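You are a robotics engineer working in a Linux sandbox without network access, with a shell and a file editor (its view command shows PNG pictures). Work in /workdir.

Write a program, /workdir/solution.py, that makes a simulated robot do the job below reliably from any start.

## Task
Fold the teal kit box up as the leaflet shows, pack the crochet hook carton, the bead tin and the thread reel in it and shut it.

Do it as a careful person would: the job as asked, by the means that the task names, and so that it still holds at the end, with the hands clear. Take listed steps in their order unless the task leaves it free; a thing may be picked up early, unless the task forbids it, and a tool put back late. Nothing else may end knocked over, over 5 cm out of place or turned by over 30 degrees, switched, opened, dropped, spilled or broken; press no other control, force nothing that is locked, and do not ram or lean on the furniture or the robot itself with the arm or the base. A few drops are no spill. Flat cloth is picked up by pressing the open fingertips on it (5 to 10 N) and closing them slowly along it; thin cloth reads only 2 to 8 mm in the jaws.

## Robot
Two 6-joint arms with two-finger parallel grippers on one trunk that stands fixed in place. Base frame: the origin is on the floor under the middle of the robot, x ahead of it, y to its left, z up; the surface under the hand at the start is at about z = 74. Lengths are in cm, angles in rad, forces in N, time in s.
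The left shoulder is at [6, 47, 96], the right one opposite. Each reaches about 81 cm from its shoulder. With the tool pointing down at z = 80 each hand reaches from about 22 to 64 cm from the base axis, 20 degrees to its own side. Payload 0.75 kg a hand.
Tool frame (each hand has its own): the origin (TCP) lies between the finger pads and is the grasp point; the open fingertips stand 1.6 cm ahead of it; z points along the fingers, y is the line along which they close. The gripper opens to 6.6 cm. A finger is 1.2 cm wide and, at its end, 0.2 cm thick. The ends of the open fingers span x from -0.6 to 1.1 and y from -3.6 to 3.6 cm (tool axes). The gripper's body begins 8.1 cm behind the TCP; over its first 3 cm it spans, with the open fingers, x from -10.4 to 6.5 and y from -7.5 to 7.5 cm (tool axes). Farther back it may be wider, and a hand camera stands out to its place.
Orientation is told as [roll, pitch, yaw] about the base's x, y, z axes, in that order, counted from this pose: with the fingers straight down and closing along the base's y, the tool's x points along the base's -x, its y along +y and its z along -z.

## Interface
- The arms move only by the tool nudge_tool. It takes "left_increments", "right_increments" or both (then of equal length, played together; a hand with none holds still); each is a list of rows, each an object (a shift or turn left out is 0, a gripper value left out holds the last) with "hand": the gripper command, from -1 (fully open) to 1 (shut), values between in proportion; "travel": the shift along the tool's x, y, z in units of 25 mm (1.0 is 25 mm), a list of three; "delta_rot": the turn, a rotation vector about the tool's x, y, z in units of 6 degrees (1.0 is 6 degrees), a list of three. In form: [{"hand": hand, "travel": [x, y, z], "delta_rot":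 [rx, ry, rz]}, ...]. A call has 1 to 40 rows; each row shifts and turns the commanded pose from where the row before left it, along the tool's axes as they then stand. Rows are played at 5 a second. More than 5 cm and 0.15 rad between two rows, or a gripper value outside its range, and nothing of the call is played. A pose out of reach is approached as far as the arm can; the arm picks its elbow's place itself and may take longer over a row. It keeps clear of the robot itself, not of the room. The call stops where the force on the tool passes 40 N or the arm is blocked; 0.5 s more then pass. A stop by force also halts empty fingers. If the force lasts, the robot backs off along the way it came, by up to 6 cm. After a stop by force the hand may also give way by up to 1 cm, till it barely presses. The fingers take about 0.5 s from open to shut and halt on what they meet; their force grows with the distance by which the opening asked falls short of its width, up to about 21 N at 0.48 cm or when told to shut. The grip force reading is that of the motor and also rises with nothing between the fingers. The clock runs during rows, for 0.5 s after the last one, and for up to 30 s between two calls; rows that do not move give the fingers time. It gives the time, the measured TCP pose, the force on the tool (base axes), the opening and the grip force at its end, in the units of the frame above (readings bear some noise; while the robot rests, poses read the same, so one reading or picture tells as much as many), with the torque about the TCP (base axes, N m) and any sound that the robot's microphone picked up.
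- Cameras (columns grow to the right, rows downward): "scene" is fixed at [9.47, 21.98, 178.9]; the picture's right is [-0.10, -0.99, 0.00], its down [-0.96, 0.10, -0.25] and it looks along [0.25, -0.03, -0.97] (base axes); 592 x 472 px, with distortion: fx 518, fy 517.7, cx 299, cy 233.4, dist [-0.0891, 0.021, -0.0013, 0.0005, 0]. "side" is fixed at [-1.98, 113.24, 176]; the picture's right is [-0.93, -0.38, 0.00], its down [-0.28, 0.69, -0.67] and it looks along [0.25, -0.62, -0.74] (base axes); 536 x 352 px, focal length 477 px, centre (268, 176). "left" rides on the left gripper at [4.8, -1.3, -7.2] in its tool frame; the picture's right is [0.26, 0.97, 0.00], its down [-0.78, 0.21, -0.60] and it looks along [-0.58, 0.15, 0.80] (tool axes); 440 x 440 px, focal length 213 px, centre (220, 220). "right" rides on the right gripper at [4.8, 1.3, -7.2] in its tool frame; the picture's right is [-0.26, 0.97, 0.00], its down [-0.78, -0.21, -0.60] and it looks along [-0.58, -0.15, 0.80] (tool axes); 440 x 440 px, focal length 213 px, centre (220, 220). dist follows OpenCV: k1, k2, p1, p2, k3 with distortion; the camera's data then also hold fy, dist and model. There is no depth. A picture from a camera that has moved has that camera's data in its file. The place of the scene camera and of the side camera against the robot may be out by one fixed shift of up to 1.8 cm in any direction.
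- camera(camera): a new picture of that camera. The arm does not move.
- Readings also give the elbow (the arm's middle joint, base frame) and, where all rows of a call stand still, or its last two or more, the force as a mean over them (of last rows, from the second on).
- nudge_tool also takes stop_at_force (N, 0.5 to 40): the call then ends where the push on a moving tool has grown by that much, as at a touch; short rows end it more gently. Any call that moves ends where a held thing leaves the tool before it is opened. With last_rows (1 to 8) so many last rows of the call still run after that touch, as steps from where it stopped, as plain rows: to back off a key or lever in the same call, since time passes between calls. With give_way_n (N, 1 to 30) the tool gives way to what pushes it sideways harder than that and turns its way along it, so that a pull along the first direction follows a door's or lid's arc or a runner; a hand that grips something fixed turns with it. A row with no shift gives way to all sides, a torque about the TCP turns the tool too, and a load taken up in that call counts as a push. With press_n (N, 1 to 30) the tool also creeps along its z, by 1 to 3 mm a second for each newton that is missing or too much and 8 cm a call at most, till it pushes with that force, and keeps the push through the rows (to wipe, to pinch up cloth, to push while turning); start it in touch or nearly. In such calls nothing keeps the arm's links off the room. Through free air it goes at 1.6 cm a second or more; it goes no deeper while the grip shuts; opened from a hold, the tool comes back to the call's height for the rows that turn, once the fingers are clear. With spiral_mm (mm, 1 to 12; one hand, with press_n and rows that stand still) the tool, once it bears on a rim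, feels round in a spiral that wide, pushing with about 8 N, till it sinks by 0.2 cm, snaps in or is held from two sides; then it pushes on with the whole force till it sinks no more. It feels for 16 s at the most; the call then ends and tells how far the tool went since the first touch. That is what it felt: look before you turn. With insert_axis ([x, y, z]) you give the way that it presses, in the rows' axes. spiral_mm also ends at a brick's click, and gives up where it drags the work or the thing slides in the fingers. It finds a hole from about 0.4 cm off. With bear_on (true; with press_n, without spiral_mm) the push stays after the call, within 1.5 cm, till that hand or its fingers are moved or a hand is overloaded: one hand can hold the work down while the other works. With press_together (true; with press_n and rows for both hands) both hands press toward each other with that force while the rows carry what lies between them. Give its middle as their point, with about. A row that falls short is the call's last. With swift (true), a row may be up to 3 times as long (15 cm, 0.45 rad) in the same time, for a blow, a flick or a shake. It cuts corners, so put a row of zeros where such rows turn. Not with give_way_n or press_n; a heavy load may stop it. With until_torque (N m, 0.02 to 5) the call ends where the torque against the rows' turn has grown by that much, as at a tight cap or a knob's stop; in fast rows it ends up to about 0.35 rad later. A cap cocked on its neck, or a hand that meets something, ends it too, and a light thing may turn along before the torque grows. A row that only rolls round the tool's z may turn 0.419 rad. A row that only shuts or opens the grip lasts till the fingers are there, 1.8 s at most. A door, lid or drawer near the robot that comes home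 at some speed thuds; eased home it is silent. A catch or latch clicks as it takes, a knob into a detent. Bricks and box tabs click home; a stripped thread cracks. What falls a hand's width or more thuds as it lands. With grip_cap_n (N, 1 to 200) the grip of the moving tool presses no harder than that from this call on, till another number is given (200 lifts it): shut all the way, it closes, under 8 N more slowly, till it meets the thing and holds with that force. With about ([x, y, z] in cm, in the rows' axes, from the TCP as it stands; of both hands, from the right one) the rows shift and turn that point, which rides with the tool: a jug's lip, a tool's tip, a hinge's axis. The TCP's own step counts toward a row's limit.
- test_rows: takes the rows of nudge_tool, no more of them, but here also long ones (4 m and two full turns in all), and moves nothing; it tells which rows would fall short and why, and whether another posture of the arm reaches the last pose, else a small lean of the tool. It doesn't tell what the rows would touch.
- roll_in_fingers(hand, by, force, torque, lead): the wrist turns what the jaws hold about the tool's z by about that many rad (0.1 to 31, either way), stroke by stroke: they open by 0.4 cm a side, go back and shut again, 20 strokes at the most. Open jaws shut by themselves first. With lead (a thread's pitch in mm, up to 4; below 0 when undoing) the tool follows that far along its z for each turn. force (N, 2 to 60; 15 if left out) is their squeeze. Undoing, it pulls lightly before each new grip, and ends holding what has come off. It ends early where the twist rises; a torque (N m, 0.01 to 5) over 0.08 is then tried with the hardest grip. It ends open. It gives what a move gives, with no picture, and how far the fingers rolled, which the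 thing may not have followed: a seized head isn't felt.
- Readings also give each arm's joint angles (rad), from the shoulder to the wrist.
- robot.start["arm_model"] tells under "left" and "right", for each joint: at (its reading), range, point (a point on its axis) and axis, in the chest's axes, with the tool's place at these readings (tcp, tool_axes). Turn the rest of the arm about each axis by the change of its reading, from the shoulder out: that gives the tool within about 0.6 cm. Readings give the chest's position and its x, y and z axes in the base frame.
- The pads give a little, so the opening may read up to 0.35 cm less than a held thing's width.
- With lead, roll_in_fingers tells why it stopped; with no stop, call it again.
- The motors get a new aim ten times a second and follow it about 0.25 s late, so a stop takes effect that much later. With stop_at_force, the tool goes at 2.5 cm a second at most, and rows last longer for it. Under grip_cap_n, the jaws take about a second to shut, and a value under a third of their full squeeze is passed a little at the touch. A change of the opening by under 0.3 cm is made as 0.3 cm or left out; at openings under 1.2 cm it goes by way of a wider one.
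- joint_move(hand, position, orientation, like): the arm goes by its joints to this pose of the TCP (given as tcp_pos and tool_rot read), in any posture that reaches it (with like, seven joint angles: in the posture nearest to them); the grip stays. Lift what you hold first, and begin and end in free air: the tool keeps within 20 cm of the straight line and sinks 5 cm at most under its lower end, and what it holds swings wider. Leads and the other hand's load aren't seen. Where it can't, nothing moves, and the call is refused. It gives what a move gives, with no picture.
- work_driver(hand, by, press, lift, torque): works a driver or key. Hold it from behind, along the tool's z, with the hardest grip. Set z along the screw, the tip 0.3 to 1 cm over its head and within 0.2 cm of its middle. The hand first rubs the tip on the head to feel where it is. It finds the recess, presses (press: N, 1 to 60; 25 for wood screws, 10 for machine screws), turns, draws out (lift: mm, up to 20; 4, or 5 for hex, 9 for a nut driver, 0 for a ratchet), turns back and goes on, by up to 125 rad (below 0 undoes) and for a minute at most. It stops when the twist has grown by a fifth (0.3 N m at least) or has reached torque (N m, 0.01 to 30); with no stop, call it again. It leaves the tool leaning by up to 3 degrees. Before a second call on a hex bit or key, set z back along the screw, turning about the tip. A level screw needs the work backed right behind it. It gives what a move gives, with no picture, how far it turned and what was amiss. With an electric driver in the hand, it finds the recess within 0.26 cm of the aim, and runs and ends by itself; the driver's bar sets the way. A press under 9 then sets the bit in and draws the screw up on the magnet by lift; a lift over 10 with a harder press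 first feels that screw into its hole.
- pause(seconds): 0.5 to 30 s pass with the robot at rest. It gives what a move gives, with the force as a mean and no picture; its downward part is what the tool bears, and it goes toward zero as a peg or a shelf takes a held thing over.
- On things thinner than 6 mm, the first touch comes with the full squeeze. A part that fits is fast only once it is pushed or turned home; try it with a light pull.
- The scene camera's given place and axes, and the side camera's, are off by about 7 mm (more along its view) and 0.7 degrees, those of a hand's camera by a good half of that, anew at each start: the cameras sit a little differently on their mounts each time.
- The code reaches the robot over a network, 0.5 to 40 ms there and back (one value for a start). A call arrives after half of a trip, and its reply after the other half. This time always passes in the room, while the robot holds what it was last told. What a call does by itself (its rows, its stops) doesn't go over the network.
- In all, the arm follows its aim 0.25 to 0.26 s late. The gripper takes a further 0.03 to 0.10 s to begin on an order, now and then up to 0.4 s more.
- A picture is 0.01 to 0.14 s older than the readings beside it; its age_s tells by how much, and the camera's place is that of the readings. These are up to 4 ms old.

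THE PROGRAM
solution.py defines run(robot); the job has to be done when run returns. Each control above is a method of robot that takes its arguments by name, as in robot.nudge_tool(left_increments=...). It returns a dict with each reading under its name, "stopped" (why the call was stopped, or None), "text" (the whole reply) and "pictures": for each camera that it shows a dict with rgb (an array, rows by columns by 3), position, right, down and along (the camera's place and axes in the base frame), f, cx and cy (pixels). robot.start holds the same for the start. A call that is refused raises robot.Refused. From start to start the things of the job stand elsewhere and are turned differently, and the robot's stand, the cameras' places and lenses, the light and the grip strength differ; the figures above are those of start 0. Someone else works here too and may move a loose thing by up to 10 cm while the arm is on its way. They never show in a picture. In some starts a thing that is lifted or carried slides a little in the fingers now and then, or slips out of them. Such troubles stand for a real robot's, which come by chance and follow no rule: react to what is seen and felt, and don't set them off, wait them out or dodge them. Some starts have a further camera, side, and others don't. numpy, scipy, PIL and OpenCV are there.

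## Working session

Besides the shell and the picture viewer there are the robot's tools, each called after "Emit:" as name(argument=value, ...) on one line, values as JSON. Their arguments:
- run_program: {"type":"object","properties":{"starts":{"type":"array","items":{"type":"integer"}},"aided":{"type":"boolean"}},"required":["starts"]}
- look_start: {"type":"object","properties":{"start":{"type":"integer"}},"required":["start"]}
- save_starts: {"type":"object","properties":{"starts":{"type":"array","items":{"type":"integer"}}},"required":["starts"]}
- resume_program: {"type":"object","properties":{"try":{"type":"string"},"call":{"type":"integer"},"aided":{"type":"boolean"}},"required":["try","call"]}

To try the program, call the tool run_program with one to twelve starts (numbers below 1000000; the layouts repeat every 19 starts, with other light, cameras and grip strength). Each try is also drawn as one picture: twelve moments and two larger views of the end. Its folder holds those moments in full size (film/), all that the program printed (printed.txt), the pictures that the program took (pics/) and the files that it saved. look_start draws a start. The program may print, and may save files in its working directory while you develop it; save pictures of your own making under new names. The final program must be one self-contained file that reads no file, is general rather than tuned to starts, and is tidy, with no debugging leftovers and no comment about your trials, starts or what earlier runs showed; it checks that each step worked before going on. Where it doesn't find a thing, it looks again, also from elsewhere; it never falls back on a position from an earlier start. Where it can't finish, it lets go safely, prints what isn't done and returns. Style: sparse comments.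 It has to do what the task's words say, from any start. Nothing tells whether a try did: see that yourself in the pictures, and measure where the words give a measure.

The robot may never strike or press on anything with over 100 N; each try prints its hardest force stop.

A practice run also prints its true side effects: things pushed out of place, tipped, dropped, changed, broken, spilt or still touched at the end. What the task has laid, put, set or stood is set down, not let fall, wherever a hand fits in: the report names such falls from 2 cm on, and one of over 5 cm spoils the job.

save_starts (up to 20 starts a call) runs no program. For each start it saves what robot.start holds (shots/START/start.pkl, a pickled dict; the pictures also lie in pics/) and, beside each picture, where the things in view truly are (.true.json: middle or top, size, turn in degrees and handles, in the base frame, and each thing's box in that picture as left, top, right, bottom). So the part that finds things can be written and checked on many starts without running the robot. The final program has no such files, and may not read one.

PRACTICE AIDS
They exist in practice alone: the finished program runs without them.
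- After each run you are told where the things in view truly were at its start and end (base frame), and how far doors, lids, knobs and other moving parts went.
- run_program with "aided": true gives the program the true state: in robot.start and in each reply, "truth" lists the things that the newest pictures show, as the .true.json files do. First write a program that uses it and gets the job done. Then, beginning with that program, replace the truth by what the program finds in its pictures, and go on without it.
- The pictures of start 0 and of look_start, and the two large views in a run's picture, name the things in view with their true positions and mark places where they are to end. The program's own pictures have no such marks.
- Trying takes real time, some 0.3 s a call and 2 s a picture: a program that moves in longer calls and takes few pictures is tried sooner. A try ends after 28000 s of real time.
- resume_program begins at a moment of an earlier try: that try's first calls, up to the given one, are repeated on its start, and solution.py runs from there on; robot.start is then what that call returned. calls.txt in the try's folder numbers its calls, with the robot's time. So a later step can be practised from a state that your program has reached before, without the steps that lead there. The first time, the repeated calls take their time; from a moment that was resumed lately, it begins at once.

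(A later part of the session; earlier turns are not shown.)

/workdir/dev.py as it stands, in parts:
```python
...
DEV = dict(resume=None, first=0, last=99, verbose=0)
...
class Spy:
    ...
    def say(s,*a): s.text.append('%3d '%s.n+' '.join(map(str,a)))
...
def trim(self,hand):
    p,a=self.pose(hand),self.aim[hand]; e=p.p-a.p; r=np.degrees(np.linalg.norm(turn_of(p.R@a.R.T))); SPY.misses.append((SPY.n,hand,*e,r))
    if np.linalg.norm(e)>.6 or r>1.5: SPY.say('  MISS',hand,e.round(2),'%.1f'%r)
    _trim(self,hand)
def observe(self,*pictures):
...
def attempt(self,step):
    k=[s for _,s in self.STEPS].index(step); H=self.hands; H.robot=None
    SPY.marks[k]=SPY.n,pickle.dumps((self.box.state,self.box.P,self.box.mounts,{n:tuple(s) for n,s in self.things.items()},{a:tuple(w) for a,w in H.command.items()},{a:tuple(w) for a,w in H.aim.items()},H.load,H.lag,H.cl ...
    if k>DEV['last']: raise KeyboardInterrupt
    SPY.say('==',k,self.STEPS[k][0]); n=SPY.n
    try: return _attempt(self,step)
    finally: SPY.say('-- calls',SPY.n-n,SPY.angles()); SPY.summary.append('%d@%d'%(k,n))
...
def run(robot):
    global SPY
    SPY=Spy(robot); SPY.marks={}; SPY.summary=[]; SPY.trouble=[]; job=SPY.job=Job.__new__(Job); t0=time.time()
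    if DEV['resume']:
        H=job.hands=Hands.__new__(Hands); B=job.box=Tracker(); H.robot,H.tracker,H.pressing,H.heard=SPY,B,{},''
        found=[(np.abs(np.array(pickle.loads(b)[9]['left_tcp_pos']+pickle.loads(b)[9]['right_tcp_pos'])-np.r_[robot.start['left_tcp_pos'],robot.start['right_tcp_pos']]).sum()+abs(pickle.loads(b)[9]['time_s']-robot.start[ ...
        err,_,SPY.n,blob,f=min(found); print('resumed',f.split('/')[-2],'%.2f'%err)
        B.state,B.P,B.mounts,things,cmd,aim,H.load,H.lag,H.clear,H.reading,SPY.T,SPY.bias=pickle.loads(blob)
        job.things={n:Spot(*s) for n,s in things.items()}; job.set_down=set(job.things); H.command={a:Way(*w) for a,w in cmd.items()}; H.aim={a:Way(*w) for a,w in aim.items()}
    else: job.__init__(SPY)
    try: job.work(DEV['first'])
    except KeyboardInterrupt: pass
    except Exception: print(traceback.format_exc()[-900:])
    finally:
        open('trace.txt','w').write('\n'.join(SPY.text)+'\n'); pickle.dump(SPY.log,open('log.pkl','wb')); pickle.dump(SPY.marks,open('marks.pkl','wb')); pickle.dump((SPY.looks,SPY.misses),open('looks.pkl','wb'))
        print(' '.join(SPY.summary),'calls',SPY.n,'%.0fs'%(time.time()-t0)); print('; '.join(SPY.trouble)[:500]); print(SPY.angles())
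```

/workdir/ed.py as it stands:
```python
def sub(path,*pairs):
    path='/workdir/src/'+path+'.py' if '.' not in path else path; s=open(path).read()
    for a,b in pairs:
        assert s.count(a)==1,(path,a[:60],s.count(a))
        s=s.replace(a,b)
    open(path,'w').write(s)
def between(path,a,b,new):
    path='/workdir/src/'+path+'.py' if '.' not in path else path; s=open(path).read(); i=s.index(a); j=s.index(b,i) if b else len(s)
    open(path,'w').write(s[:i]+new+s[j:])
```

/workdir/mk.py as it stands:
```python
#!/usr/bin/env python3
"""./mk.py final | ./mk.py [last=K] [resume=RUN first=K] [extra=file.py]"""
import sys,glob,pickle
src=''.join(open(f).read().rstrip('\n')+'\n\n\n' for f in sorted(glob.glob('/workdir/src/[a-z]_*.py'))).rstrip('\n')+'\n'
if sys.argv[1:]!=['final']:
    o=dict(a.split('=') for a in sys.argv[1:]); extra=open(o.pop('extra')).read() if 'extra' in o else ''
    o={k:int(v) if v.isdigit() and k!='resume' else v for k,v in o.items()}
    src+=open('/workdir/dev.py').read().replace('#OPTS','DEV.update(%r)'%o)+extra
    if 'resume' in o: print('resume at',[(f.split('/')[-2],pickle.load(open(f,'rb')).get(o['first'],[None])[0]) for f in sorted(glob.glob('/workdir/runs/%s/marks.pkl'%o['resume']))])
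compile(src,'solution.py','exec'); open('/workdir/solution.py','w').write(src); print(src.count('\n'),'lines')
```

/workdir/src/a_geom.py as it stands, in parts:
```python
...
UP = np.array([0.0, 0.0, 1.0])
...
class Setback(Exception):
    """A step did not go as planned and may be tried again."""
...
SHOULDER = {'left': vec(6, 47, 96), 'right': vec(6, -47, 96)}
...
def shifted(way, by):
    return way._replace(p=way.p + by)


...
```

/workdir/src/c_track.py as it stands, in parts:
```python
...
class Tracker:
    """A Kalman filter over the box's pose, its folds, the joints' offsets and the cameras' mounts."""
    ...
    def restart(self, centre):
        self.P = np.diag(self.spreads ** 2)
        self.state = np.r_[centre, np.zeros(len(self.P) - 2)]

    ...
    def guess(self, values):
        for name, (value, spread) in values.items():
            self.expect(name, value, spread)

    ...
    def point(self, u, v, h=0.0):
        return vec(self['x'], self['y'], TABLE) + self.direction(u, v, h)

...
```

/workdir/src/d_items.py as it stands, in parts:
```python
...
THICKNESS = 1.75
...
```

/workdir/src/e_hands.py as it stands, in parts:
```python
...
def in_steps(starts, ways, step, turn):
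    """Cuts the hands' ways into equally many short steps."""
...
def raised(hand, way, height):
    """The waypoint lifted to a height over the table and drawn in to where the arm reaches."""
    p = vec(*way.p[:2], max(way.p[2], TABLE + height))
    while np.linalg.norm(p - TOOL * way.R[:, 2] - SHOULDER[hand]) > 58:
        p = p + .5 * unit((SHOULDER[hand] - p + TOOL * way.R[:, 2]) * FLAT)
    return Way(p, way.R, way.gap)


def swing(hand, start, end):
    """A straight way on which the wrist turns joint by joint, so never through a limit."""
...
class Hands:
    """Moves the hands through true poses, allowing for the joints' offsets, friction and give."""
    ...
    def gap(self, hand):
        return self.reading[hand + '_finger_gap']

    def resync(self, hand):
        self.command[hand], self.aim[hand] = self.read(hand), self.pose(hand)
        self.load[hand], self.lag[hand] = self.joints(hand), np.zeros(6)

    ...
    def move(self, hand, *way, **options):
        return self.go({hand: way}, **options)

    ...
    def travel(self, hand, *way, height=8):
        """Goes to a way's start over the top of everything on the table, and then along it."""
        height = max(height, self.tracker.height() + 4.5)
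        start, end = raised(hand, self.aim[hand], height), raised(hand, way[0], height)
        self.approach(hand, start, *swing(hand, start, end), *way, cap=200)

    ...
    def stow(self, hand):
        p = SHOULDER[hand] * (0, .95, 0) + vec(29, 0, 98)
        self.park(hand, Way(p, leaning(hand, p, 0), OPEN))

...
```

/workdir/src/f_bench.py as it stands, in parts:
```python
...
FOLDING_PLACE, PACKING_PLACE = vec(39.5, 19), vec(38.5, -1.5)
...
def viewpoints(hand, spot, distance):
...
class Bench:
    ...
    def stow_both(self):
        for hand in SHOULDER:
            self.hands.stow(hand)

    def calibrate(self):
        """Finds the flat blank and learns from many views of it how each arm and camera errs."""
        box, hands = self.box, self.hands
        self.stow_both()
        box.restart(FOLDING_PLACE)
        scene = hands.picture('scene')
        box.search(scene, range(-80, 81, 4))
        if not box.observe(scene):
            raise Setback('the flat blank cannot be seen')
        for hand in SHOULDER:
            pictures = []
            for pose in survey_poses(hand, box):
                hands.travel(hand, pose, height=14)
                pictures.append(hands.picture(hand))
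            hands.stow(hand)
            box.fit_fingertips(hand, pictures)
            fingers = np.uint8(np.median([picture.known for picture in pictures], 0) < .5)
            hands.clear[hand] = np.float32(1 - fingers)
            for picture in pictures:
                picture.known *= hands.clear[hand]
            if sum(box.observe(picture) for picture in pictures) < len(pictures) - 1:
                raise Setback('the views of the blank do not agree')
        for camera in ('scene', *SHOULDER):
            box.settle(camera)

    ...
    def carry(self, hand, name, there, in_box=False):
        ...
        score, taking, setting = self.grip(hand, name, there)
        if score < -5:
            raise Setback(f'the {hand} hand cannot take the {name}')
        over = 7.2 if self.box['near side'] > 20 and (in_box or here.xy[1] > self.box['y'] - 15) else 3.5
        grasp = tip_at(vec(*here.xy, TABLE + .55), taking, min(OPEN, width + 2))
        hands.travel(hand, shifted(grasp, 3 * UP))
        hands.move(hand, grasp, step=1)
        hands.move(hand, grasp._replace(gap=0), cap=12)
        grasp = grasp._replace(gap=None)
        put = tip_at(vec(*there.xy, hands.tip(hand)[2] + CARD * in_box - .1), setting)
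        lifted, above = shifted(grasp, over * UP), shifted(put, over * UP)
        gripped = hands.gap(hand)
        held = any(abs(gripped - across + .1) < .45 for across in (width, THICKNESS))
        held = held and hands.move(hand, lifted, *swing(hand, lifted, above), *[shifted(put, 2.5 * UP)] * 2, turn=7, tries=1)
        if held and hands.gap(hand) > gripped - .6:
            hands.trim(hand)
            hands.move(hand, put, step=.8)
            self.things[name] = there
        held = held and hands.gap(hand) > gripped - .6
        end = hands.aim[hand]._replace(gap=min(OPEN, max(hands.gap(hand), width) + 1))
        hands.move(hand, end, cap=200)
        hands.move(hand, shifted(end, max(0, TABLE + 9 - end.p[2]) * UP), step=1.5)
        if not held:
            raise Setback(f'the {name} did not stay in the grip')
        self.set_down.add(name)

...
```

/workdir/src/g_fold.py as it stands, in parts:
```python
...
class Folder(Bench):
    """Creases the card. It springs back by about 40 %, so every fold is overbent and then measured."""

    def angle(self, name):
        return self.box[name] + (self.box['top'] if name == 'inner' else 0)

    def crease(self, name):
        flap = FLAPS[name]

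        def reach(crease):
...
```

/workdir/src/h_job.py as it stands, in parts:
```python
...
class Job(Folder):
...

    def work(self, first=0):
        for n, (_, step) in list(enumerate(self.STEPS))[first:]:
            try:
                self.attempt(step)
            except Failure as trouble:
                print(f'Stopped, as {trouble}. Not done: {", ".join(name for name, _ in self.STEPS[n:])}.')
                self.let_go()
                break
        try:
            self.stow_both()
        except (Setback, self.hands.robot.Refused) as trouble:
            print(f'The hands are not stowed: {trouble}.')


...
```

```bash
cd /workdir && cat src/b_model.py src/c_track.py
```

```text
# ---------------------------------------------------------------- the blank and how it looks

CARD = .15
Panel = namedtuple('Panel', 'parent hinge outward outline')


def blank():
    def panel(parent, hinge, outward, outline):
        return Panel(parent, vec(*hinge, 0), vec(*outward, 0), np.array(outline, float))

    def strip(parent, start, half):
        return panel(parent, (0, start), (0, np.sign(start)), half + [(-u, v) for u, v in half[::-1]])

    panels = {'base': strip(None, 0, [(8.6, -8.45), (8.6, 8.45)]),
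              'front': strip('base', -8.45, [(8.6, -13.86), (8.6, -8.45)]),
              'top': strip('front', -13.86, [(8.6, -14.35), (8.6, -13.86)]),
              'inner': strip('top', -14.35, [(8.2, -19.6), (8.2, -14.35)]),
              'back': strip('base', 8.45, [(8.6, 8.45), (8.6, 13.85)]),
              'lid': strip('back', 13.85, [(8.25, 13.85), (8.25, 30.1)]),
              'flap': strip('lid', 30.1, [(7.8, 30.1), (7.8, 33), (6.6, 34.75)])}
    side = [(8.6, -8.22), (14, -8.22), (14, 8.22), (8.6, 8.22)]
    ear = [(8.75, 8.22), (14, 8.22), (14, 12.9), (12.8, 14.1), (8.75, 14.1)]
    wing = [(8.25, 14.3), (9.55, 14.75), (10.95, 15.85), (12.05, 17.55), (12.95, 19.75), (12.95, 28.15), (8.25, 29.7)]
    for s, name in ((-1, 'near'), (1, 'far')):
        panels[name + ' side'] = panel('base', (8.6 * s, 0), (s, 0), np.array(side) * (s, 1))
        panels[name + ' wing'] = panel('lid', (8.25 * s, 0), (s, 0), np.array(wing) * (s, 1))
        for t, end in ((-1, ' front ear'), (1, ' back ear')):
            panels[name + end] = panel(name + ' side', (0, 8.22 * t), (0, t), np.array(ear) * (s, t))
    return panels


PANELS = blank()
FOLDS = [name for name in PANELS if name != 'base']


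def cut_edges(name):
    """The free edges of a panel in short pieces: start, end and outward normal."""
    outline = PANELS[name].outline
    neighbours = [np.float32(p.outline) for n, p in PANELS.items() if n == PANELS[name].parent or p.parent == name]
    pieces = []
    for p, q in zip(outline, np.roll(outline, -1, 0)):
        normal = unit([q[1] - p[1], p[0] - q[0]])
        normal *= np.sign(normal @ (p - outline.mean(0)))
        ends = np.linspace(p, q, int(np.linalg.norm(q - p) / 1.5) + 2)
        for a, b in zip(ends, ends[1:]):
            beyond = tuple(map(float, (a + b) / 2 + .03 * normal))
            if all(cv2.pointPolygonTest(other, beyond, False) <= 0 for other in neighbours):
                pieces.append([a, b, normal])
    return np.array(pieces).reshape(-1, 3, 2)


OUTLINES = np.array([np.pad(p.outline, ((0, 7 - len(p.outline)), (0, 0)), 'edge') for p in PANELS.values()])
CUTS = np.concatenate([cut_edges(name) for name in PANELS])
CUT_PANELS = np.concatenate([[n] * len(cut_edges(name)) for n, name in enumerate(PANELS)]).astype(int)


@lru_cache(4)
def folded(angles):
    """The panels' corners and normals and the cut edges in the box's axes, for a tuple of the folds' angles."""
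    frames = {'base': (np.eye(3), vec(0, 0, .09))}
    for name, angle in zip(FOLDS, angles):
        panel = PANELS[name]
        R, t = frames[panel.parent]
        S = about(cross(panel.outward, UP), angle)
        frames[name] = R @ S, t + R @ (panel.hinge - S @ panel.hinge)
    R, t = map(np.array, zip(*frames.values()))
    axes = R.transpose(0, 2, 1)
    cuts = CUTS @ axes[CUT_PANELS, :2]
    return OUTLINES @ axes[:, :2] + t[:, None], axes[:, 2], cuts[:, :2] + t[CUT_PANELS, None], cuts[:, 2]


def in_front(polygon, near=1.5):
    if polygon[:, 2].min() >= near:
        return polygon
    kept = []
    for p, q in zip(polygon, np.roll(polygon, -1, 0)):
        if p[2] >= near:
            kept.append(p)
        if (p[2] >= near) != (q[2] >= near):
            kept.append(p + (q - p) * (near - p[2]) / (q[2] - p[2]))
    return np.array(kept)


def disc(size):
    return cv2.getStructuringElement(cv2.MORPH_ELLIPSE, (size, size))


def shrunk(image, k):
    return cv2.resize(image, None, fx=1 / k, fy=1 / k, interpolation=cv2.INTER_AREA)


class Picture:
    """An undistorted picture, with where it is teal and where the robot does not hide the view."""

    def __init__(self, camera, data, joints=None):
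        self.camera, self.joints, self.levels = camera, joints, {}
        self.K = np.array([[data['f'], 0, data['cx'] - .5], [0, data.get('fy', data['f']), data['cy'] - .5], [0, 0, 1]])
        self.rgb = data['rgb'] if data.get('dist') is None else cv2.undistort(data['rgb'], self.K, vec(*data['dist']))
        self.place = vec(*data['position'])
        self.axes = np.array([data['right'], data['down'], data['along']], float)
        r, g, b = cv2.split(np.float32(self.rgb))
        self.teal = np.clip(((np.minimum(g, 1.15 * b) - r) / (g + r + 12) - .06) / .22, 0, 1)
        level = np.median(g[self.teal > .9]) if (self.teal > .9).sum() > 500 else 150
        dark = cv2.GaussianBlur(np.float32(self.rgb.max(2)), (0, 0), .8) < .42 * level
        dark &= cv2.GaussianBlur(self.teal, (0, 0), 1) < .6
        self.known = 1 - np.float32(cv2.dilate(cv2.morphologyEx(np.uint8(dark), cv2.MORPH_OPEN, disc(7)), disc(7)))

    def pixels(self, points):
        """Projects points given in the camera's axes."""
        return points[..., :2] / points[..., 2:] * np.diag(self.K)[:2] + self.K[:2, 2]

    def hide(self, balls, place, axes):
        for centre, radius in balls:
            point = axes @ (centre - place)
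            if point[2] > 2 * radius:
                size = self.K[0, 0] * radius * np.linalg.norm(point) / point[2] ** 2
                cv2.circle(self.known, np.int32(self.pixels(point)).tolist(), int(size) + 2, 0, -1)

    def cover(self, polygon):
        polygon = in_front(polygon)
        if len(polygon):
            cv2.fillConvexPoly(self.known, np.int32(self.pixels(polygon)), 0)

    def render(self, R, t, angles, k=1):
        """Where the card would show teal, k times smaller, if (R, t) led from the box's axes to the camera's."""
        size = np.array(self.teal.shape) // k
        image = np.zeros(4 * size, np.uint8)

        def corners(points):
            return np.int32(np.round(((self.pixels(points) + .5) * 4 / k - .5) * 16))

        faces, normals, cuts, outward = (part @ R.T for part in folded(tuple(angles)))
        faces, cuts = faces + t, cuts + t
        heights = (faces[:, 0] * normals).sum(1)
        for face in faces - (CARD / 2 * np.sign(heights)[:, None] * normals)[:, None]:
            face = in_front(face)
            if len(face):
                cv2.fillConvexPoly(image, corners(face), 255, 8, 4)
        middles = cuts.mean(1)
        part = heights[:, None] / (normals @ middles.T + 1e-9)
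        sides = np.cross(faces, np.roll(faces, -1, 1)) @ middles.T
        hidden = (part > 0) & ((1 - part) * middles[:, 2] > .05) & ((sides >= 0).all(1) | (sides <= 0).all(1))
        seen = ((outward * middles).sum(1) < 0) & (cuts[..., 2].min(1) > 1.5) & ~hidden.any(0)
        half = CARD / 2 * normals[CUT_PANELS, None]
        cv2.fillPoly(image, list(corners(np.hstack([cuts + half, cuts[:, ::-1] - half])[seen])), 0, 8, 4)
        return np.float32(shrunk(image, 4)) / 255

    def residual(self, R, t, angles, k):
        model = self.render(R, t, angles, k)
        if k not in self.levels:
            teal, known = (shrunk(image[:k * model.shape[0], :k * model.shape[1]], k)
                           for image in (self.teal * self.known, self.known))
            self.levels[k] = teal / (known + 1e-6), known ** 3 * k ** 1.25 / 4
        teal, weight = self.levels[k]
        return cv2.GaussianBlur((model - teal) * weight, (5, 5), .9).ravel()

    def misfit(self, model):
        """The share of the model that is not teal, and the share of its fringe that is."""
        inside = model * self.known
        core = np.uint8(model > .5)
        fringe = (cv2.dilate(core, disc(15)) - cv2.dilate(core, disc(5))) * self.known
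        return ((inside * (self.teal < .3)).sum() / (inside.sum() + 300),
                (fringe * (self.teal > .7)).sum() / (fringe.sum() + 300))


class Plan:
    """A top view of the table as a raster."""

    def __init__(self, low=(10, -55), high=(80, 80), per_cm=2):
        self.low, self.per_cm = vec(*low), per_cm
        self.xy = np.stack(np.meshgrid(*[np.arange(a, b, 1 / per_cm) for a, b in zip(low, high)], indexing='ij'), -1)

    def of(self, picture, image, place, axes, height=0.0):
        points = (np.dstack([self.xy, np.full(self.xy.shape[:2], TABLE + height)]) - place) @ axes.T
        uv = np.float32(np.where(points[..., 2:] > 1, picture.pixels(points), -9))
        return cv2.remap(image, uv[..., 0], uv[..., 1], cv2.INTER_LINEAR)

    def cells(self, xy):
        return np.clip(np.int32(np.round((xy - self.low) * self.per_cm)), 0, np.array(self.xy.shape[:2]) - 1)

    def distances(self, areas):
        """How far each cell is from the nearest of the areas, each the hull of some points."""
        free = np.ones(self.xy.shape[:2], np.uint8)
        for area in areas:
            cv2.fillConvexPoly(free, cv2.convexHull(self.cells(area)[:, ::-1].copy()), 0)
        return cv2.distanceTransform(free, cv2.DIST_L2, 5) / self.per_cm


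# ---------------------------------------------------------------- tracking the box and the arms' errors

class Fit:
    """Matches the box to several pictures at once.

    It varies z: for each picture a shift and a turn of the box before the camera, and then the loose folds.
    """

    def __init__(self, tracker, pictures):
        self.tracker, self.pictures, self.first_fold = tracker, pictures, 6 * len(pictures)
        self.loose = [tracker.index[name][0] for name in FOLDS if tracker.spread(name) > 1.8]
        self.sights = [tracker.sight(picture, tracker.state) for picture in pictures]
        self.pivots = [vec(0, 0, np.clip(t[2], 12, 200)) for _, t in self.sights]
        self.prior = self.linearised(tracker.state)[2]
        self.precision, self.z = np.linalg.inv(self.prior), np.zeros(len(self.prior))

    def coordinates(self, state):
        parts = []
        for picture, (R0, t0), pivot in zip(self.pictures, self.sights, self.pivots):
            R, t = self.tracker.sight(picture, state)
            S = R @ R0.T
            parts += [t - pivot - S @ (t0 - pivot), np.degrees(turn_of(S))]
        return np.concatenate(parts + [(state - self.tracker.state)[self.loose]])

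    def linearised(self, state):
        """z at a state, its derivative by the state, and its covariance with the play in the arms."""
        here = self.coordinates(state)
        H = np.column_stack([self.coordinates(state + d) - here for d in np.eye(len(state)) * .01]) / .01
        return here, H, H @ (self.tracker.P + np.diag(self.tracker.play ** 2)) @ H.T

    def view(self, n, z):
        (R, t), pivot, shift, S = self.sights[n], self.pivots[n], z[6 * n:][:3], turned(np.radians(z[6 * n + 3:][:3]))
        state = self.tracker.state.copy()
        state[self.loose] += z[self.first_fold:]
        return S @ R, S @ (t - pivot) + pivot + shift, self.tracker.angles(state)

    def residual(self, n, z, level):
        picture = self.pictures[n]
        return picture.residual(*self.view(n, z), level if picture.camera in SHOULDER else max(level // 2, 2))

    def cost(self, z, level):
        return z @ self.precision @ z + sum(np.square(self.residual(n, z, level)).sum() for n in range(len(self.pictures)))

    def descend(self, level, rounds):
        """Gauss-Newton on pictures that are level times smaller. Returns the information that they hold."""
        cost, unit_steps = self.cost(self.z, level), np.eye(len(self.z))
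        for _ in range(rounds):
            information, slope = np.zeros_like(self.prior), self.precision @ self.z
            for n, picture in enumerate(self.pictures):
                own = np.r_[6 * n:6 * n + 6, self.first_fold:len(self.z)]
                cm = .35 * level * self.pivots[n][2] / picture.K[0, 0]
                steps = np.minimum(cm * np.r_[1, 1, 2, 5, 5, 3, [10] * len(self.loose)], 6)
                J = np.stack([self.residual(n, self.z + d, level) - self.residual(n, self.z - d, level)
                              for d in steps[:, None] * unit_steps[own]]) / np.float32(2 * steps[:, None])
                information[np.ix_(own, own)] += J @ J.T
                slope[own] += J @ self.residual(n, self.z, level)
            start, before, dz = self.z, cost, -np.linalg.solve(information + self.precision, slope)
            for stride in (.3, 1, 2, 4):
                trial = self.cost(start + stride * dz, level)
                if trial >= cost:
                    break
                self.z, cost = start + stride * dz, trial
            if before - cost < .5:
                break
        return information

    def scan(self, level):
        """Tries each fold that is little known at all of its likely angles."""
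        for i in range(self.first_fold, len(self.z)):
            reach = 2.5 * np.sqrt(self.prior[i, i])
            if reach > 10:
                trials = np.tile(self.z, (2 * int(reach / 4) + 2, 1))
                trials[1:, i] = np.linspace(-reach, reach, len(trials) - 1)
                self.z = min(trials, key=lambda z: self.cost(z, level))

    def solve(self):
        blur = min(4 * np.sqrt(np.trace(self.prior[6 * n:, 6 * n:][:2, :2])) * picture.K[0, 0] / self.pivots[n][2]
                   for n, picture in enumerate(self.pictures))
        for level in (32, 16):
            if 3 * level < blur:
                self.descend(level, 5)
        for level in (8, 4):
            self.scan(level)
            self.descend(level, 7)
        return self.descend(2, 4)

    def misfit(self):
        """The worst shares of missing and of surplus teal, and how unlikely z is."""
        shares = [picture.misfit(picture.render(*self.view(n, self.z))) for n, picture in enumerate(self.pictures)]
        return np.r_[np.max(shares, 0), self.z @ self.precision @ self.z]


class Tracker:
    """A Kalman filter over the box's pose, its folds, the joints' offsets and the cameras' mounts."""

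    # for each unknown, its spread at the start and its play from picture to picture
    UNKNOWNS = {'x': ([9], [0]), 'y': ([9], [0]), 'yaw': ([30], [0]), **{name: ([.05], [0]) for name in FOLDS},
                'scene': ([1.2] * 3 + [.7] * 3, [.07] * 3 + [.03] * 3),
                **{hand: ([1.2, 1.2, 1.2, 3.5, 2.5, 2.5, .4, .4, .5, .3, .3, .3],
                          [.1, .1, .1, .3, .25, .25, .06, .06, .06, .1, .1, .1]) for hand in SHOULDER}}

    def __init__(self):
        self.spreads, self.play = (np.concatenate(part) for part in zip(*self.UNKNOWNS.values()))
        owners = np.array([name for name, (spreads, _) in self.UNKNOWNS.items() for _ in spreads])
        self.index = {name: np.flatnonzero(owners == name) for name in self.UNKNOWNS}
        self.mounts, self.cost = {}, 0.0
        self.restart((0, 0))

    def restart(self, centre):
        self.P = np.diag(self.spreads ** 2)
        self.state = np.r_[centre, np.zeros(len(self.P) - 2)]

    def __getitem__(self, name):
        return float(self.state[self.index[name][0]])

    def spread(self, name):
        return float(np.sqrt(self.P[self.index[name][0], self.index[name][0]]))

    def expect(self, name, value, spread):
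        i = self.index[name][0]
        self.state[i], self.P[i], self.P[:, i] = value, 0, 0
        self.P[i, i] = spread ** 2

    def guess(self, values):
        for name, (value, spread) in values.items():
            self.expect(name, value, spread)

    def loosen(self, name, spread):
        self.expect(name, self[name], np.hypot(self.spread(name), spread))

    def jostle(self, shift=1.1, turn=2.5):
        for name, spread in (('x', shift), ('y', shift), ('yaw', turn)):
            self.loosen(name, spread)

    def doubt(self):
        self.jostle(2, 6)
        for name in FOLDS:
            if abs(self[name]) > 3:
                self.expect(name, self[name], max(self.spread(name), 10))

    def settle(self, camera):
        """Takes a camera's calibration as final."""
        self.P[self.index[camera]], self.P[:, self.index[camera]] = 0, 0

    def offsets(self, hand):
        return np.radians(self.state[self.index[hand][:6]])

    @staticmethod
    def angles(state):
        return tuple(state[3:3 + len(FOLDS)])

    def corners(self):
        return folded(self.angles(self.state))[0]

    def height(self):
        return self.corners()[..., 2].max()

    def direction(self, u, v, h=0.0):
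        return about(UP, self['yaw']) @ vec(u, v, h)

    def point(self, u, v, h=0.0):
        return vec(self['x'], self['y'], TABLE) + self.direction(u, v, h)

    def eye(self, picture, state=None):
        """The camera's true place and axes."""
        error = (self.state if state is None else state)[self.index[picture.camera]]
        place, axes = picture.place + error[-6:-3], picture.axes
        if picture.camera in SHOULDER:
            p, R = forward(picture.camera, picture.joints + np.radians(error[:6]))
            place, axes = self.mounts[picture.camera]
            place, axes = p + R @ (place + error[-6:-3]), axes @ R.T
        return place, turned(np.radians(error[-3:])) @ axes

    def sight(self, picture, state):
        """Rotation and shift from the box's axes to the camera's."""
        place, axes = self.eye(picture, state)
        return axes @ about(UP, state[2]), axes @ (vec(state[0], state[1], TABLE) - place)

    def expected(self, picture):
        return picture.render(*self.sight(picture, self.state), self.angles(self.state))

    def fit_fingertips(self, hand, pictures):
        """Corrects a hand camera's mount by where it sees the open fingertips."""
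        gray = np.float32(np.percentile([p.rgb.max(2) for p in pictures], 70, axis=0))
        rows = self.index[hand][6:]

        def pixel(point, error):
            place, axes = self.mounts[hand]
            return pictures[0].pixels(turned(np.radians(error[3:])) @ axes @ (point - place - error[:3]))

        for side in (-1, 1):
            tip, error = vec(.25, 3.46 * side, 1.6), self.state[rows]
            expected = pixel(tip, error)
            along = unit(expected - pixel(vec(.25, 3.9 * side, -.5), error))
            corner = np.int32(expected) - 45
            patch = cv2.resize(gray[corner[1]:corner[1] + 90, corner[0]:corner[0] + 90], None, fx=3, fy=3)
            dark, light = np.percentile(patch, [8, 60])
            _, labels, stats, _ = cv2.connectedComponentsWithStats(np.uint8(patch <= dark + .4 * (light - dark)))
            finger = (np.argwhere(labels == 1 + stats[1:, 4].argmax())[:, ::-1] + .5) / 3 - .5 + corner
            seen = np.mean([finger[(finger @ about(UP, a)[:2, :2] @ along).argmax()] for a in (-42, 42)], 0)
            H = np.zeros((2, len(self.state)))
            H[:, rows] = np.column_stack([pixel(tip, error + d) - expected for d in np.eye(6) * .01]) / .01
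            inverse_spread = np.linalg.inv(H @ self.P @ H.T + np.eye(2))
            if (seen - expected) @ inverse_spread @ (seen - expected) < 16:
                gain = self.P @ H.T @ inverse_spread
                self.state += gain @ (seen - expected)
                self.P -= gain @ H @ self.P

    def screen(self, picture):
        """Leaves out of a picture what the robot's platform covers and the print on the lid."""
        place, axes = self.eye(picture)
        picture.cover((np.array([(-30, -70, 77), (20.5, -70, 77), (20.5, 70, 77), (-30, 70, 77)]) - place) @ axes.T)
        R, t = self.sight(picture, self.state)
        lid, normal = (part[list(PANELS).index('lid')] @ R.T for part in folded(self.angles(self.state))[:2])
        if normal @ (lid[0] + t) > 0:
            picture.cover(.84 * lid[:4] + .16 * lid[:4].mean(0) + t)

    def observe(self, *pictures):
        """Fits the box to pictures of one moment, each from another camera. Returns whether it fitted."""
        for picture in pictures:
            self.screen(picture)
        pictures = [picture for picture in pictures if (self.expected(picture) * picture.known).sum() > 1500]
        if not pictures:
            return False
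        fit = Fit(self, pictures)
        information = fit.solve()
        if (fit.misfit() > (.2, .15, 35 + 10 * len(pictures))).any():
            return False
        state = self.state
        for _ in range(3):
            here, H, prior = fit.linearised(state)
            gain, precision = self.P @ H.T, np.linalg.inv(prior)
            state = self.state + gain @ precision @ (fit.z - here + H @ (state - self.state))
        self.state, self.cost = state, fit.cost(fit.z, 2)
        self.P -= gain @ (precision - precision @ np.linalg.inv(precision + information) @ precision) @ gain.T
        self.P = (self.P + self.P.T) / 2
        return True

    def search(self, picture, turns):
        """Moves the estimate to where the box's outline, turned by one of the turns, matches a picture best."""
        plan = Plan()
        eye = self.eye(picture)
        found = plan.of(picture, (1.4 * picture.teal - .4) * picture.known, *eye)
        shape = plan.of(picture, self.expected(picture), *eye)
        centre = ((vec(self['x'], self['y']) - plan.low) * plan.per_cm)[::-1]
        best = None
        for turn in turns:
            warp = cv2.getRotationMatrix2D(tuple(centre), turn, 1)
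            warp[:, 2] += 80 - centre
            score = cv2.filter2D(found, -1, cv2.warpAffine(shape, warp, (161, 161)), borderType=cv2.BORDER_CONSTANT)
            if best is None or score.max() > best[0]:
                best = score.max(), plan.xy[np.unravel_index(score.argmax(), score.shape)], turn
        _, (x, y), turn = best
        self.guess({'x': (x, 2), 'y': (y, 2), 'yaw': (self['yaw'] + turn, 4)})
```

```bash
cd /workdir && cat > t_ed.py <<'E'
from ed import sub
sub('src/f_bench.py',
("""    def calibrate(self):
        \"\"\"Finds the flat blank and learns from many views of it how each arm and camera errs.\"\"\"
        box, hands = self.box, self.hands
        self.stow_both()
        box.restart(FOLDING_PLACE)
        scene = hands.picture('scene')
        box.search(scene, range(-80, 81, 4))
        if not box.observe(scene):
            raise Setback('the flat blank cannot be seen')
        for hand in SHOULDER:
""","""    def find_blank(self):
        \"\"\"Searches for the flat blank with the scene camera and, failing that, with each hand's.\"\"\"
        box, hands = self.box, self.hands
        self.stow_both()
        scene = picture = hands.picture('scene')
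        for hand in (None, *SHOULDER):
            box.restart(FOLDING_PLACE)
            if hand:
                hands.travel(hand, next(viewpoints(hand, box.point(0, 0), 28)), height=16)
                picture = hands.picture(hand)
                hands.stow(hand)
            box.search(picture, range(-80, 81, 4))
            if box.observe(picture) and (picture is scene or box.observe(scene)):
                return
        raise Setback('the flat blank cannot be seen')

    def calibrate(self):
        \"\"\"Finds the flat blank and learns from many views of it how each arm and camera errs.\"\"\"
        box, hands = self.box, self.hands
        self.find_blank()
        for hand in SHOULDER:
"""),
("""        grasp = grasp._replace(gap=None)
        put =""","""        grasp, gripped = grasp._replace(gap=None), hands.gap(hand)
        put ="""),
("""        gripped = hands.gap(hand)
        held = any(abs(gripped - across + .1) < .45 for across in (width, THICKNESS))
        held = held and hands.move(hand, lifted, *swing(hand, lifted, above), *[shifted(put, 2.5 * UP)] * 2, turn=7, tries=1)
        if held and hands.gap(hand) > gripped - .6:
            hands.trim(hand)
            hands.move(hand, put, step=.8)
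            self.things[name] = there
        held = held and hands.gap(hand) > gripped - .6
""","""
        def held():
            return hands.gap(hand) > gripped - .6 and any(abs(gripped - across + .1) < .45 for across in (width, THICKNESS))

        arrived = held() and hands.move(hand, lifted, *swing(hand, lifted, above), *[shifted(put, 2.5 * UP)] * 2, turn=7, tries=1)
        if arrived and held():
            hands.trim(hand)
            hands.move(hand, put, step=.8)
            self.things[name] = there
        elif held():
            high = raised(hand, hands.aim[hand], over + 2)
            hands.move(hand, high, *swing(hand, high, lifted), grasp, step=1.5)
        delivered = arrived and held()
"""),
("""        if not held:
            raise Setback(f'the {name} did not stay in the grip')""","""        if not delivered:
            raise Setback(f'the {name} was not brought to its place')"""))
sub('src/g_fold.py',("It springs back by about 40 %, so every fold","It springs back, so every fold"))
sub('src/h_job.py',("""    def work(self, first=0):
        for n, (_, step) in list(enumerate(self.STEPS))[first:]:""","""    def work(self):
        for n, (_, step) in enumerate(self.STEPS):"""))
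sub('dev.py',("k=[s for _,s in self.STEPS].index(step)","k=[s for _,s in Job.STEPS].index(step)"),("SPY.say('==',k,self.STEPS[k][0])","SPY.say('==',k,Job.STEPS[k][0])"),("try: job.work(DEV['first'])","job.STEPS=Job.STEPS[DEV['first']:]\n    try: job.work()"))
E
PYTHONPATH=. python3 t_ed.py && cat > x_fall.py <<'E'
_search=Tracker.search; _mv=Hands.move
def search(self,picture,turns):
    skip=['scene']+(['left'] if int(SPY.start['left_tcp_pos'][0]*100)%2 else [])
    if SPY.n<20 and picture.camera in skip: self.guess({'x':(60,1),'y':(-20,1),'yaw':(0,3)}); return
    _search(self,picture,turns)
Tracker.search=search
def mv(self,hand,*way,**o):
    if SPY.tag=='carry' and o.get('tries')==1 and not hasattr(SPY,'did'):
        SPY.did=1; path=in_steps(self.aim,{hand:way},1,7)[hand]; _mv(self,hand,*path[:len(path)*2//3],turn=7); self.resync(hand); return False
    return _mv(self,hand,*way,**o)
Hands.move=mv
E
./mk.py last=1 extra=x_fall.py
```

```text
1958 lines
```

Emit:
run_program(starts=[0,2,6,9], aided=true)

```text
start 0: the program ran to its end; ended at 228 s after 93 calls; force stops 0; side effects: none; picture: runs/069_start0/film.png
truly, at the start (base frame, cm): teal kit box middle [35.4, 33.7, 74.1], turned 17.0 degrees; crochet hook carton middle [38.2, -11.5, 74.8], turned -20.0 degrees; teal kit box inside top [35.3, 33.8, 74.2], turned 17.0 degrees; bead tin middle [29.8, -0.2, 74.9], turned -77.0 degrees; thread reel middle [52.9, 10.4, 74.9], turned -125.0 degrees; teal kit box front wall middle [38.7, 23.0, 74.1], turned to -0.0 degrees (shut 90.0, open 0.0); teal kit box wall top middle [39.6, 20.2, 74.1], turned to -0.0 degrees (shut 90.0, open 0.0); teal kit box inner wall middle [40.4, 17.5, 74.1], turned to -0.0 degrees (shut 90.0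, open 0.0); teal kit box right front ear middle [49.4, 26.4, 74.1], turned to -0.0 degrees (shut 90.0, open 0.0); teal kit box right side middle [46.2, 37.1, 74.1], turned to -0.0 degrees (shut 90.0, open 0.0); teal kit box left front ear middle [27.9, 19.7, 74.1], turned to -0.0 degrees (shut 90.0, open 0.0); teal kit box left side middle [24.6, 30.3, 74.1], turned to -0.0 degrees (shut 90.0, open 0.0); teal kit box back wall middle [32.0, 44.4, 74.1], turned to -0.0 degrees (shut 90.0, open 0.0); teal kit box right back ear middle [42.8, 47.7, 74.1], turned to 0.0 degrees (shut 90.0, open 0.0); teal kit box left back ear middle [21.3, 40.9, 74.1], turned to 0.0 degrees (shut 90.0, open 0.0); kit box leaflet middle [64.5, 41.1, 87.3], turned -90.0 degrees
truly, at the end (base frame, cm): teal kit box middle [35.4, 33.7, 74.1], turned 17.0 degrees; crochet hook carton middle [51.0, -25.0, 74.8], turned 89.0 degrees; teal kit box inside top [35.3, 33.8, 74.2], turned 17.0 degrees; bead tin middle [33.7, -26.5, 74.9], turned -99.0 degrees; thread reel middle [58.0, -24.8, 74.9], turned 167.0 degrees; teal kit box back wall middle [32.0, 44.4, 74.1], turned to -0.0 degrees (shut 90.0, open 0.0); teal kit box left back ear middle [21.3, 40.9, 74.1], turned to 0.0 degrees (shut 90.0, open 0.0); teal kit box lid middle [28.8, 54.7, 74.1], turned to 0.0 degrees (shut 90.0, open 0.0); teal kit box left lid wing middle [18.8, 51.9, 74.1], turned to 0.0 degrees (shut 90.0, open 0.0); teal kit box right back ear middle [42.8, 47.7, 74.1], turned to 0.0 degrees (shut 90.0, open 0.0); teal kit box left side middle [24.6, 30.3, 74.1], turned to -0.0 degrees (shut 90.0, open 0.0); teal kit box right lid wing middle [38.6, 58.1, 74.1], turned to 0.0 degrees (shut 90.0, open 0.0); teal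 kit box right side middle [46.2, 37.1, 74.1], turned to -0.0 degrees (shut 90.0, open 0.0); teal kit box lid flap middle [25.7, 64.6, 74.1], turned to 0.0 degrees (shut 90.0, open 0.0); teal kit box front wall middle [38.7, 23.0, 74.1], turned to -0.0 degrees (shut 90.0, open 0.0); teal kit box left front ear middle [27.9, 19.7, 74.1], turned to -0.0 degrees (shut 90.0, open 0.0)
truly, parts that move: teal kit box front wall turns from 90 (shut) to 0 (open) degrees: -0 at the start, -0 to -0 on the way, -0 at the end; teal kit box wall top turns from 90 (shut) to 0 (open) degrees: -0 at the start, -0 to -0 on the way, -0 at the end; teal kit box inner wall turns from 90 (shut) to 0 (open) degrees: -0 at the start, -0 to -0 on the way, -0 at the end; teal kit box right front ear turns from 90 (shut) to 0 (open) degrees: -0 at the start, -0 to -0 on the way, -0 at the end; teal kit box right side turns from 90 (shut) to 0 (open) degrees: -0 at the start, -0 to -0 on the way, -0 at the end; teal kit box left front ear turns from 90 (shut) to 0 (open) degrees: -0 at the start, -0 to -0 on the way, -0 at the end; teal kit box left side turns from 90 (shut) to 0 (open) degrees: -0 at the start, -0 to -0 on the way, -0 at the end; teal kit box back wall turns from 90 (shut) to 0 (open) degrees: -0 at the start, -0 to -0 on the way, -0 at the end
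0@0 1@41 calls 93 115s
51 carry: the carton was not brought to its place
 box [35.4, 33.7, 74.1] 17.0 t0

start 2: the program ran to its end; ended at 173 s after 79 calls; force stops 0; side effects: none; picture: runs/069_start2/film.png
truly, at the start (base frame, cm): teal kit box middle [46.5, 6.9, 74.1], turned -5.0 degrees; crochet hook carton middle [48.7, -27.4, 74.8], turned 29.0 degrees; teal kit box inside top [46.5, 7.0, 74.2], turned -5.0 degrees; bead tin middle [43.2, -17.1, 74.9], turned -57.0 degrees; thread reel middle [59.7, -13.8, 74.9], turned -64.0 degrees; teal kit box left side middle [35.2, 7.9, 74.1], turned to -0.0 degrees (shut 90.0, open 0.0); teal kit box left front ear middle [34.3, -3.2, 74.1], turned to -0.0 degrees (shut 90.0, open 0.0); teal kit box left back ear middle [36.2, 18.9, 74.1], turned to 0.0 degrees (shut 90.0, open 0.0); teal kit box front wall middle [45.6, -4.2, 74.1], turned to -0.0 degrees (shut 90.0, open 0.0); teal kit box inner wall middle [45.1, -10.0, 74.1], turned to -0.0 degrees (shut 90.0, open 0.0); teal kit box back wall middle [47.5, 18.0, 74.1], turned to -0.0 degrees (shut 90.0, open 0.0); teal kit box wall top middle [45.3, -7.2, 74.1], turned to -0.0 degrees (shut 90.0, open 0.0); teal kit box right side middle [57.8, 5.9, 74.1], turned to -0.0 degrees (shut 90.0, open 0.0); teal kit box left lid wing middle [38.1, 30.0, 74.1], turned to 0.0 degrees (shut 90.0, open 0.0); teal kit box right front ear middle [56.8, -5.2, 74.1], turned to -0.0 degrees (shut 90.0, open 0.0); teal kit box lid middle [48.4, 28.8, 74.1], turned to 0.0 degrees (shut 90.0, open 0.0)
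truly, at the end (base frame, cm): teal kit box middle [46.5, 6.9, 74.1], turned -5.0 degrees; crochet hook carton middle [52.0, -24.3, 74.8], turned 90.0 degrees; teal kit box inside top [46.5, 7.0, 74.2], turned -5.0 degrees; bead tin middle [37.3, -26.0, 74.9], turned -57.0 degrees; thread reel middle [59.1, -24.4, 74.9], turned -64.0 degrees; teal kit box right front ear middle [56.8, -5.2, 74.1], turned to -0.0 degrees (shut 90.0, open 0.0); teal kit box inner wall middle [45.1, -10.0, 74.1], turned to -0.0 degrees (shut 90.0, open 0.0); teal kit box wall top middle [45.3, -7.2, 74.1], turned to -0.0 degrees (shut 90.0, open 0.0); teal kit box front wall middle [45.6, -4.2, 74.1], turned to -0.0 degrees (shut 90.0, open 0.0); kit box leaflet middle [74.1, 0.0, 87.3], turned -90.0 degrees; teal kit box left lid wing middle [38.1, 30.0, 74.1], turned to 0.0 degrees (shut 90.0, open 0.0); teal kit box right side middle [57.8, 5.9, 74.1], turned to -0.0 degrees (shut 90.0, open 0.0); teal kit box lid flap middle [49.3, 39.1, 74.1], turned to 0.0 degrees (shut 90.0, open 0.0); teal kit box left front ear middle [34.3, -3.2, 74.1], turned to -0.0 degrees (shut 90.0, open 0.0); teal kit box lid middle [48.4, 28.8, 74.1], turned to 0.0 degrees (shut 90.0, open 0.0); teal kit box left back ear middle [36.2, 18.9, 74.1], turned to 0.0 degrees (shut 90.0, open 0.0)
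truly, parts that move: teal kit box left side turns from 90 (shut) to 0 (open) degrees: -0 at the start, -0 to -0 on the way, -0 at the end; teal kit box left front ear turns from 90 (shut) to 0 (open) degrees: -0 at the start, -0 to -0 on the way, -0 at the end; teal kit box left back ear turns from 90 (shut) to 0 (open) degrees: 0 at the start, 0 to 0 on the way, 0 at the end; teal kit box front wall turns from 90 (shut) to 0 (open) degrees: -0 at the start, -0 to -0 on the way, -0 at the end; teal kit box inner wall turns from 90 (shut) to 0 (open) degrees: -0 at the start, -0 to -0 on the way, -0 at the end; teal kit box back wall turns from 90 (shut) to 0 (open) degrees: -0 at the start, -0 to -0 on the way, -0 at the end; teal kit box wall top turns from 90 (shut) to 0 (open) degrees: -0 at the start, -0 to -0 on the way, -0 at the end; teal kit box right side turns from 90 (shut) to 0 (open) degrees: -0 at the start, -0 to -0 on the way, -0 at the end
0@0 1@38 calls 79 88s
48 carry: the carton was not brought to its place
 box [46.5, 6.9, 74.1] -5.0 t0

start 6: the program ran to its end; ended at 182 s after 81 calls; force stops 0; side effects: none; picture: runs/069_start6/film.png
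truly, at the start (base frame, cm): teal kit box middle [38.8, 19.3, 74.1], turned -35.0 degrees; crochet hook carton middle [39.6, -18.6, 74.8], turned -3.0 degrees; teal kit box inside top [38.8, 19.4, 74.2], turned -35.0 degrees; bead tin middle [29.3, -2.3, 74.9], turned -103.0 degrees; thread reel middle [38.6, -4.8, 74.9], turned -60.0 degrees; teal kit box back wall middle [45.2, 28.4, 74.1], turned to -0.0 degrees (shut 90.0, open 0.0); teal kit box left side middle [29.5, 25.7, 74.1], turned to -0.0 degrees (shut 90.0, open 0.0); teal kit box left back ear middle [35.9, 34.8, 74.1], turned to 0.0 degrees (shut 90.0, open 0.0); teal kit box right side middle [48.1, 12.8, 74.1], turned to -0.0 degrees (shut 90.0, open 0.0); teal kit box front wall middle [32.4, 10.1, 74.1], turned to -0.0 degrees (shut 90.0, open 0.0); teal kit box right back ear middle [54.4, 21.9, 74.1], turned to 0.0 degrees (shut 90.0, open 0.0); teal kit box left front ear middle [23.2, 16.6, 74.1], turned to -0.0 degrees (shut 90.0, open 0.0); teal kit box lid middle [51.3, 37.3, 74.1], turned to 0.0 degrees (shut 90.0, open 0.0); teal kit box left lid wing middle [43.0, 43.5, 74.1], turned to 0.0 degrees (shut 90.0, open 0.0); teal kit box wall top middle [30.7, 7.7, 74.1], turned to -0.0 degrees (shut 90.0, open 0.0); teal kit box inner wall middle [29.1, 5.3, 74.1], turned to -0.0 degrees (shut 90.0, open 0.0)
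truly, at the end (base frame, cm): teal kit box middle [38.8, 19.3, 74.1], turned -35.0 degrees; crochet hook carton middle [50.6, -24.5, 74.8], turned 90.0 degrees; teal kit box inside top [38.8, 19.4, 74.2], turned -35.0 degrees; bead tin middle [33.3, -26.5, 74.9], turned -126.0 degrees; thread reel middle [57.4, -24.5, 74.9], turned -87.0 degrees; teal kit box left back ear middle [35.9, 34.8, 74.1], turned to 0.0 degrees (shut 90.0, open 0.0); teal kit box left lid wing middle [43.0, 43.5, 74.1], turned to 0.0 degrees (shut 90.0, open 0.0); teal kit box left side middle [29.5, 25.7, 74.1], turned to -0.0 degrees (shut 90.0, open 0.0); teal kit box right front ear middle [41.7, 3.7, 74.1], turned to -0.0 degrees (shut 90.0, open 0.0); teal kit box back wall middle [45.2, 28.4, 74.1], turned to -0.0 degrees (shut 90.0, open 0.0); teal kit box lid middle [51.3, 37.3, 74.1], turned to 0.0 degrees (shut 90.0, open 0.0); teal kit box left front ear middle [23.2, 16.6, 74.1], turned to -0.0 degrees (shut 90.0, open 0.0); teal kit box lid flap middle [57.3, 45.8, 74.1], turned to 0.0 degrees (shut 90.0, open 0.0); teal kit box right side middle [48.1, 12.8, 74.1], turned to -0.0 degrees (shut 90.0, open 0.0); teal kit box right lid wing middle [60.1, 31.7, 74.1], turned to 0.0 degrees (shut 90.0, open 0.0); teal kit box right back ear middle [54.4, 21.9, 74.1], turned to 0.0 degrees (shut 90.0, open 0.0)
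truly, parts that move: teal kit box back wall turns from 90 (shut) to 0 (open) degrees: -0 at the start, -0 to -0 on the way, -0 at the end; teal kit box left side turns from 90 (shut) to 0 (open) degrees: -0 at the start, -0 to -0 on the way, -0 at the end; teal kit box left back ear turns from 90 (shut) to 0 (open) degrees: 0 at the start, 0 to 0 on the way, 0 at the end; teal kit box right side turns from 90 (shut) to 0 (open) degrees: -0 at the start, -0 to -0 on the way, -0 at the end; teal kit box front wall turns from 90 (shut) to 0 (open) degrees: -0 at the start, -0 to -0 on the way, -0 at the end; teal kit box right back ear turns from 90 (shut) to 0 (open) degrees: 0 at the start, 0 to 0 on the way, 0 at the end; teal kit box left front ear turns from 90 (shut) to 0 (open) degrees: -0 at the start, -0 to -0 on the way, -0 at the end; teal kit box lid turns from 90 (shut) to 0 (open) degrees: 0 at the start, 0 to 0 on the way, 0 at the end
0@0 1@40 calls 81 92s
50 carry: the carton was not brought to its place
 box [38.8, 19.3, 74.1] -35.0 t0

start 9: the program ran to its end; ended at 226 s after 94 calls; force stops 0; side effects: none; picture: runs/069_start9/film.png
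truly, at the start (base frame, cm): teal kit box middle [43.1, 23.8, 74.1], turned 25.0 degrees; crochet hook carton middle [39.1, -11.4, 74.8], turned -7.0 degrees; teal kit box inside top [43.1, 23.9, 74.2], turned 25.0 degrees; bead tin middle [39.0, -1.9, 74.9], turned -103.0 degrees; thread reel middle [53.9, -0.1, 74.9], turned -122.0 degrees; teal kit box left front ear middle [37.6, 8.9, 74.1], turned to -0.0 degrees (shut 90.0, open 0.0); teal kit box left back ear middle [28.3, 29.1, 74.1], turned to 0.0 degrees (shut 90.0, open 0.0); teal kit box left side middle [32.9, 19.0, 74.1], turned to -0.0 degrees (shut 90.0, open 0.0); teal kit box back wall middle [38.5, 33.9, 74.1], turned to -0.0 degrees (shut 90.0, open 0.0); teal kit box inner wall middle [50.3, 8.3, 74.1], turned to -0.0 degrees (shut 90.0, open 0.0); teal kit box wall top middle [49.1, 11.0, 74.1], turned to -0.0 degrees (shut 90.0, open 0.0); teal kit box front wall middle [47.8, 13.6, 74.1], turned to -0.0 degrees (shut 90.0, open 0.0); teal kit box left lid wing middle [24.3, 39.7, 74.1], turned to 0.0 degrees (shut 90.0, open 0.0); teal kit box lid middle [33.9, 43.7, 74.1], turned to 0.0 degrees (shut 90.0, open 0.0); teal kit box right back ear middle [48.7, 38.6, 74.1], turned to 0.0 degrees (shut 90.0, open 0.0); teal kit box right side middle [53.4, 28.5, 74.1], turned to -0.0 degrees (shut 90.0, open 0.0)
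truly, at the end (base frame, cm): teal kit box middle [43.1, 23.8, 74.1], turned 25.0 degrees; crochet hook carton middle [54.5, -20.0, 74.8], turned 91.0 degrees; teal kit box inside top [43.1, 23.9, 74.2], turned 25.0 degrees; bead tin middle [36.6, -26.1, 74.9], turned -104.0 degrees; thread reel middle [49.3, -28.1, 74.9], turned 147.0 degrees; teal kit box lid middle [33.9, 43.7, 74.1], turned to 0.0 degrees (shut 90.0, open 0.0); teal kit box left lid wing middle [24.3, 39.7, 74.1], turned to 0.0 degrees (shut 90.0, open 0.0); teal kit box lid flap middle [29.6, 53.1, 74.1], turned to 0.0 degrees (shut 90.0, open 0.0); teal kit box back wall middle [38.5, 33.9, 74.1], turned to -0.0 degrees (shut 90.0, open 0.0); teal kit box right lid wing middle [43.2, 48.4, 74.1], turned to 0.0 degrees (shut 90.0, open 0.0); teal kit box left back ear middle [28.3, 29.1, 74.1], turned to 0.0 degrees (shut 90.0, open 0.0); teal kit box right back ear middle [48.7, 38.6, 74.1], turned to 0.0 degrees (shut 90.0, open 0.0); teal kit box left side middle [32.9, 19.0, 74.1], turned to -0.0 degrees (shut 90.0, open 0.0); small bead cup middle [49.0, -63.5, 75.3], turned -90.0 degrees; teal kit box inner wall middle [50.3, 8.3, 74.1], turned to -0.0 degrees (shut 90.0, open 0.0); teal kit box right side middle [53.4, 28.5, 74.1], turned to -0.0 degrees (shut 90.0, open 0.0)
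truly, parts that move: teal kit box left front ear turns from 90 (shut) to 0 (open) degrees: -0 at the start, -0 to -0 on the way, -0 at the end; teal kit box left back ear turns from 90 (shut) to 0 (open) degrees: 0 at the start, 0 to 0 on the way, 0 at the end; teal kit box left side turns from 90 (shut) to 0 (open) degrees: -0 at the start, -0 to -0 on the way, -0 at the end; teal kit box back wall turns from 90 (shut) to 0 (open) degrees: -0 at the start, -0 to -0 on the way, -0 at the end; teal kit box inner wall turns from 90 (shut) to 0 (open) degrees: -0 at the start, -0 to -0 on the way, -0 at the end; teal kit box wall top turns from 90 (shut) to 0 (open) degrees: -0 at the start, -0 to -0 on the way, -0 at the end; teal kit box front wall turns from 90 (shut) to 0 (open) degrees: -0 at the start, -0 to -0 on the way, -0 at the end; teal kit box left lid wing turns from 90 (shut) to 0 (open) degrees: 0 at the start, 0 to 0 on the way, 0 at the end
0@0 1@42 calls 94 115s
52 carry: the carton was not brought to its place
 box [43.1, 23.8, 74.1] 25.0 t0
```

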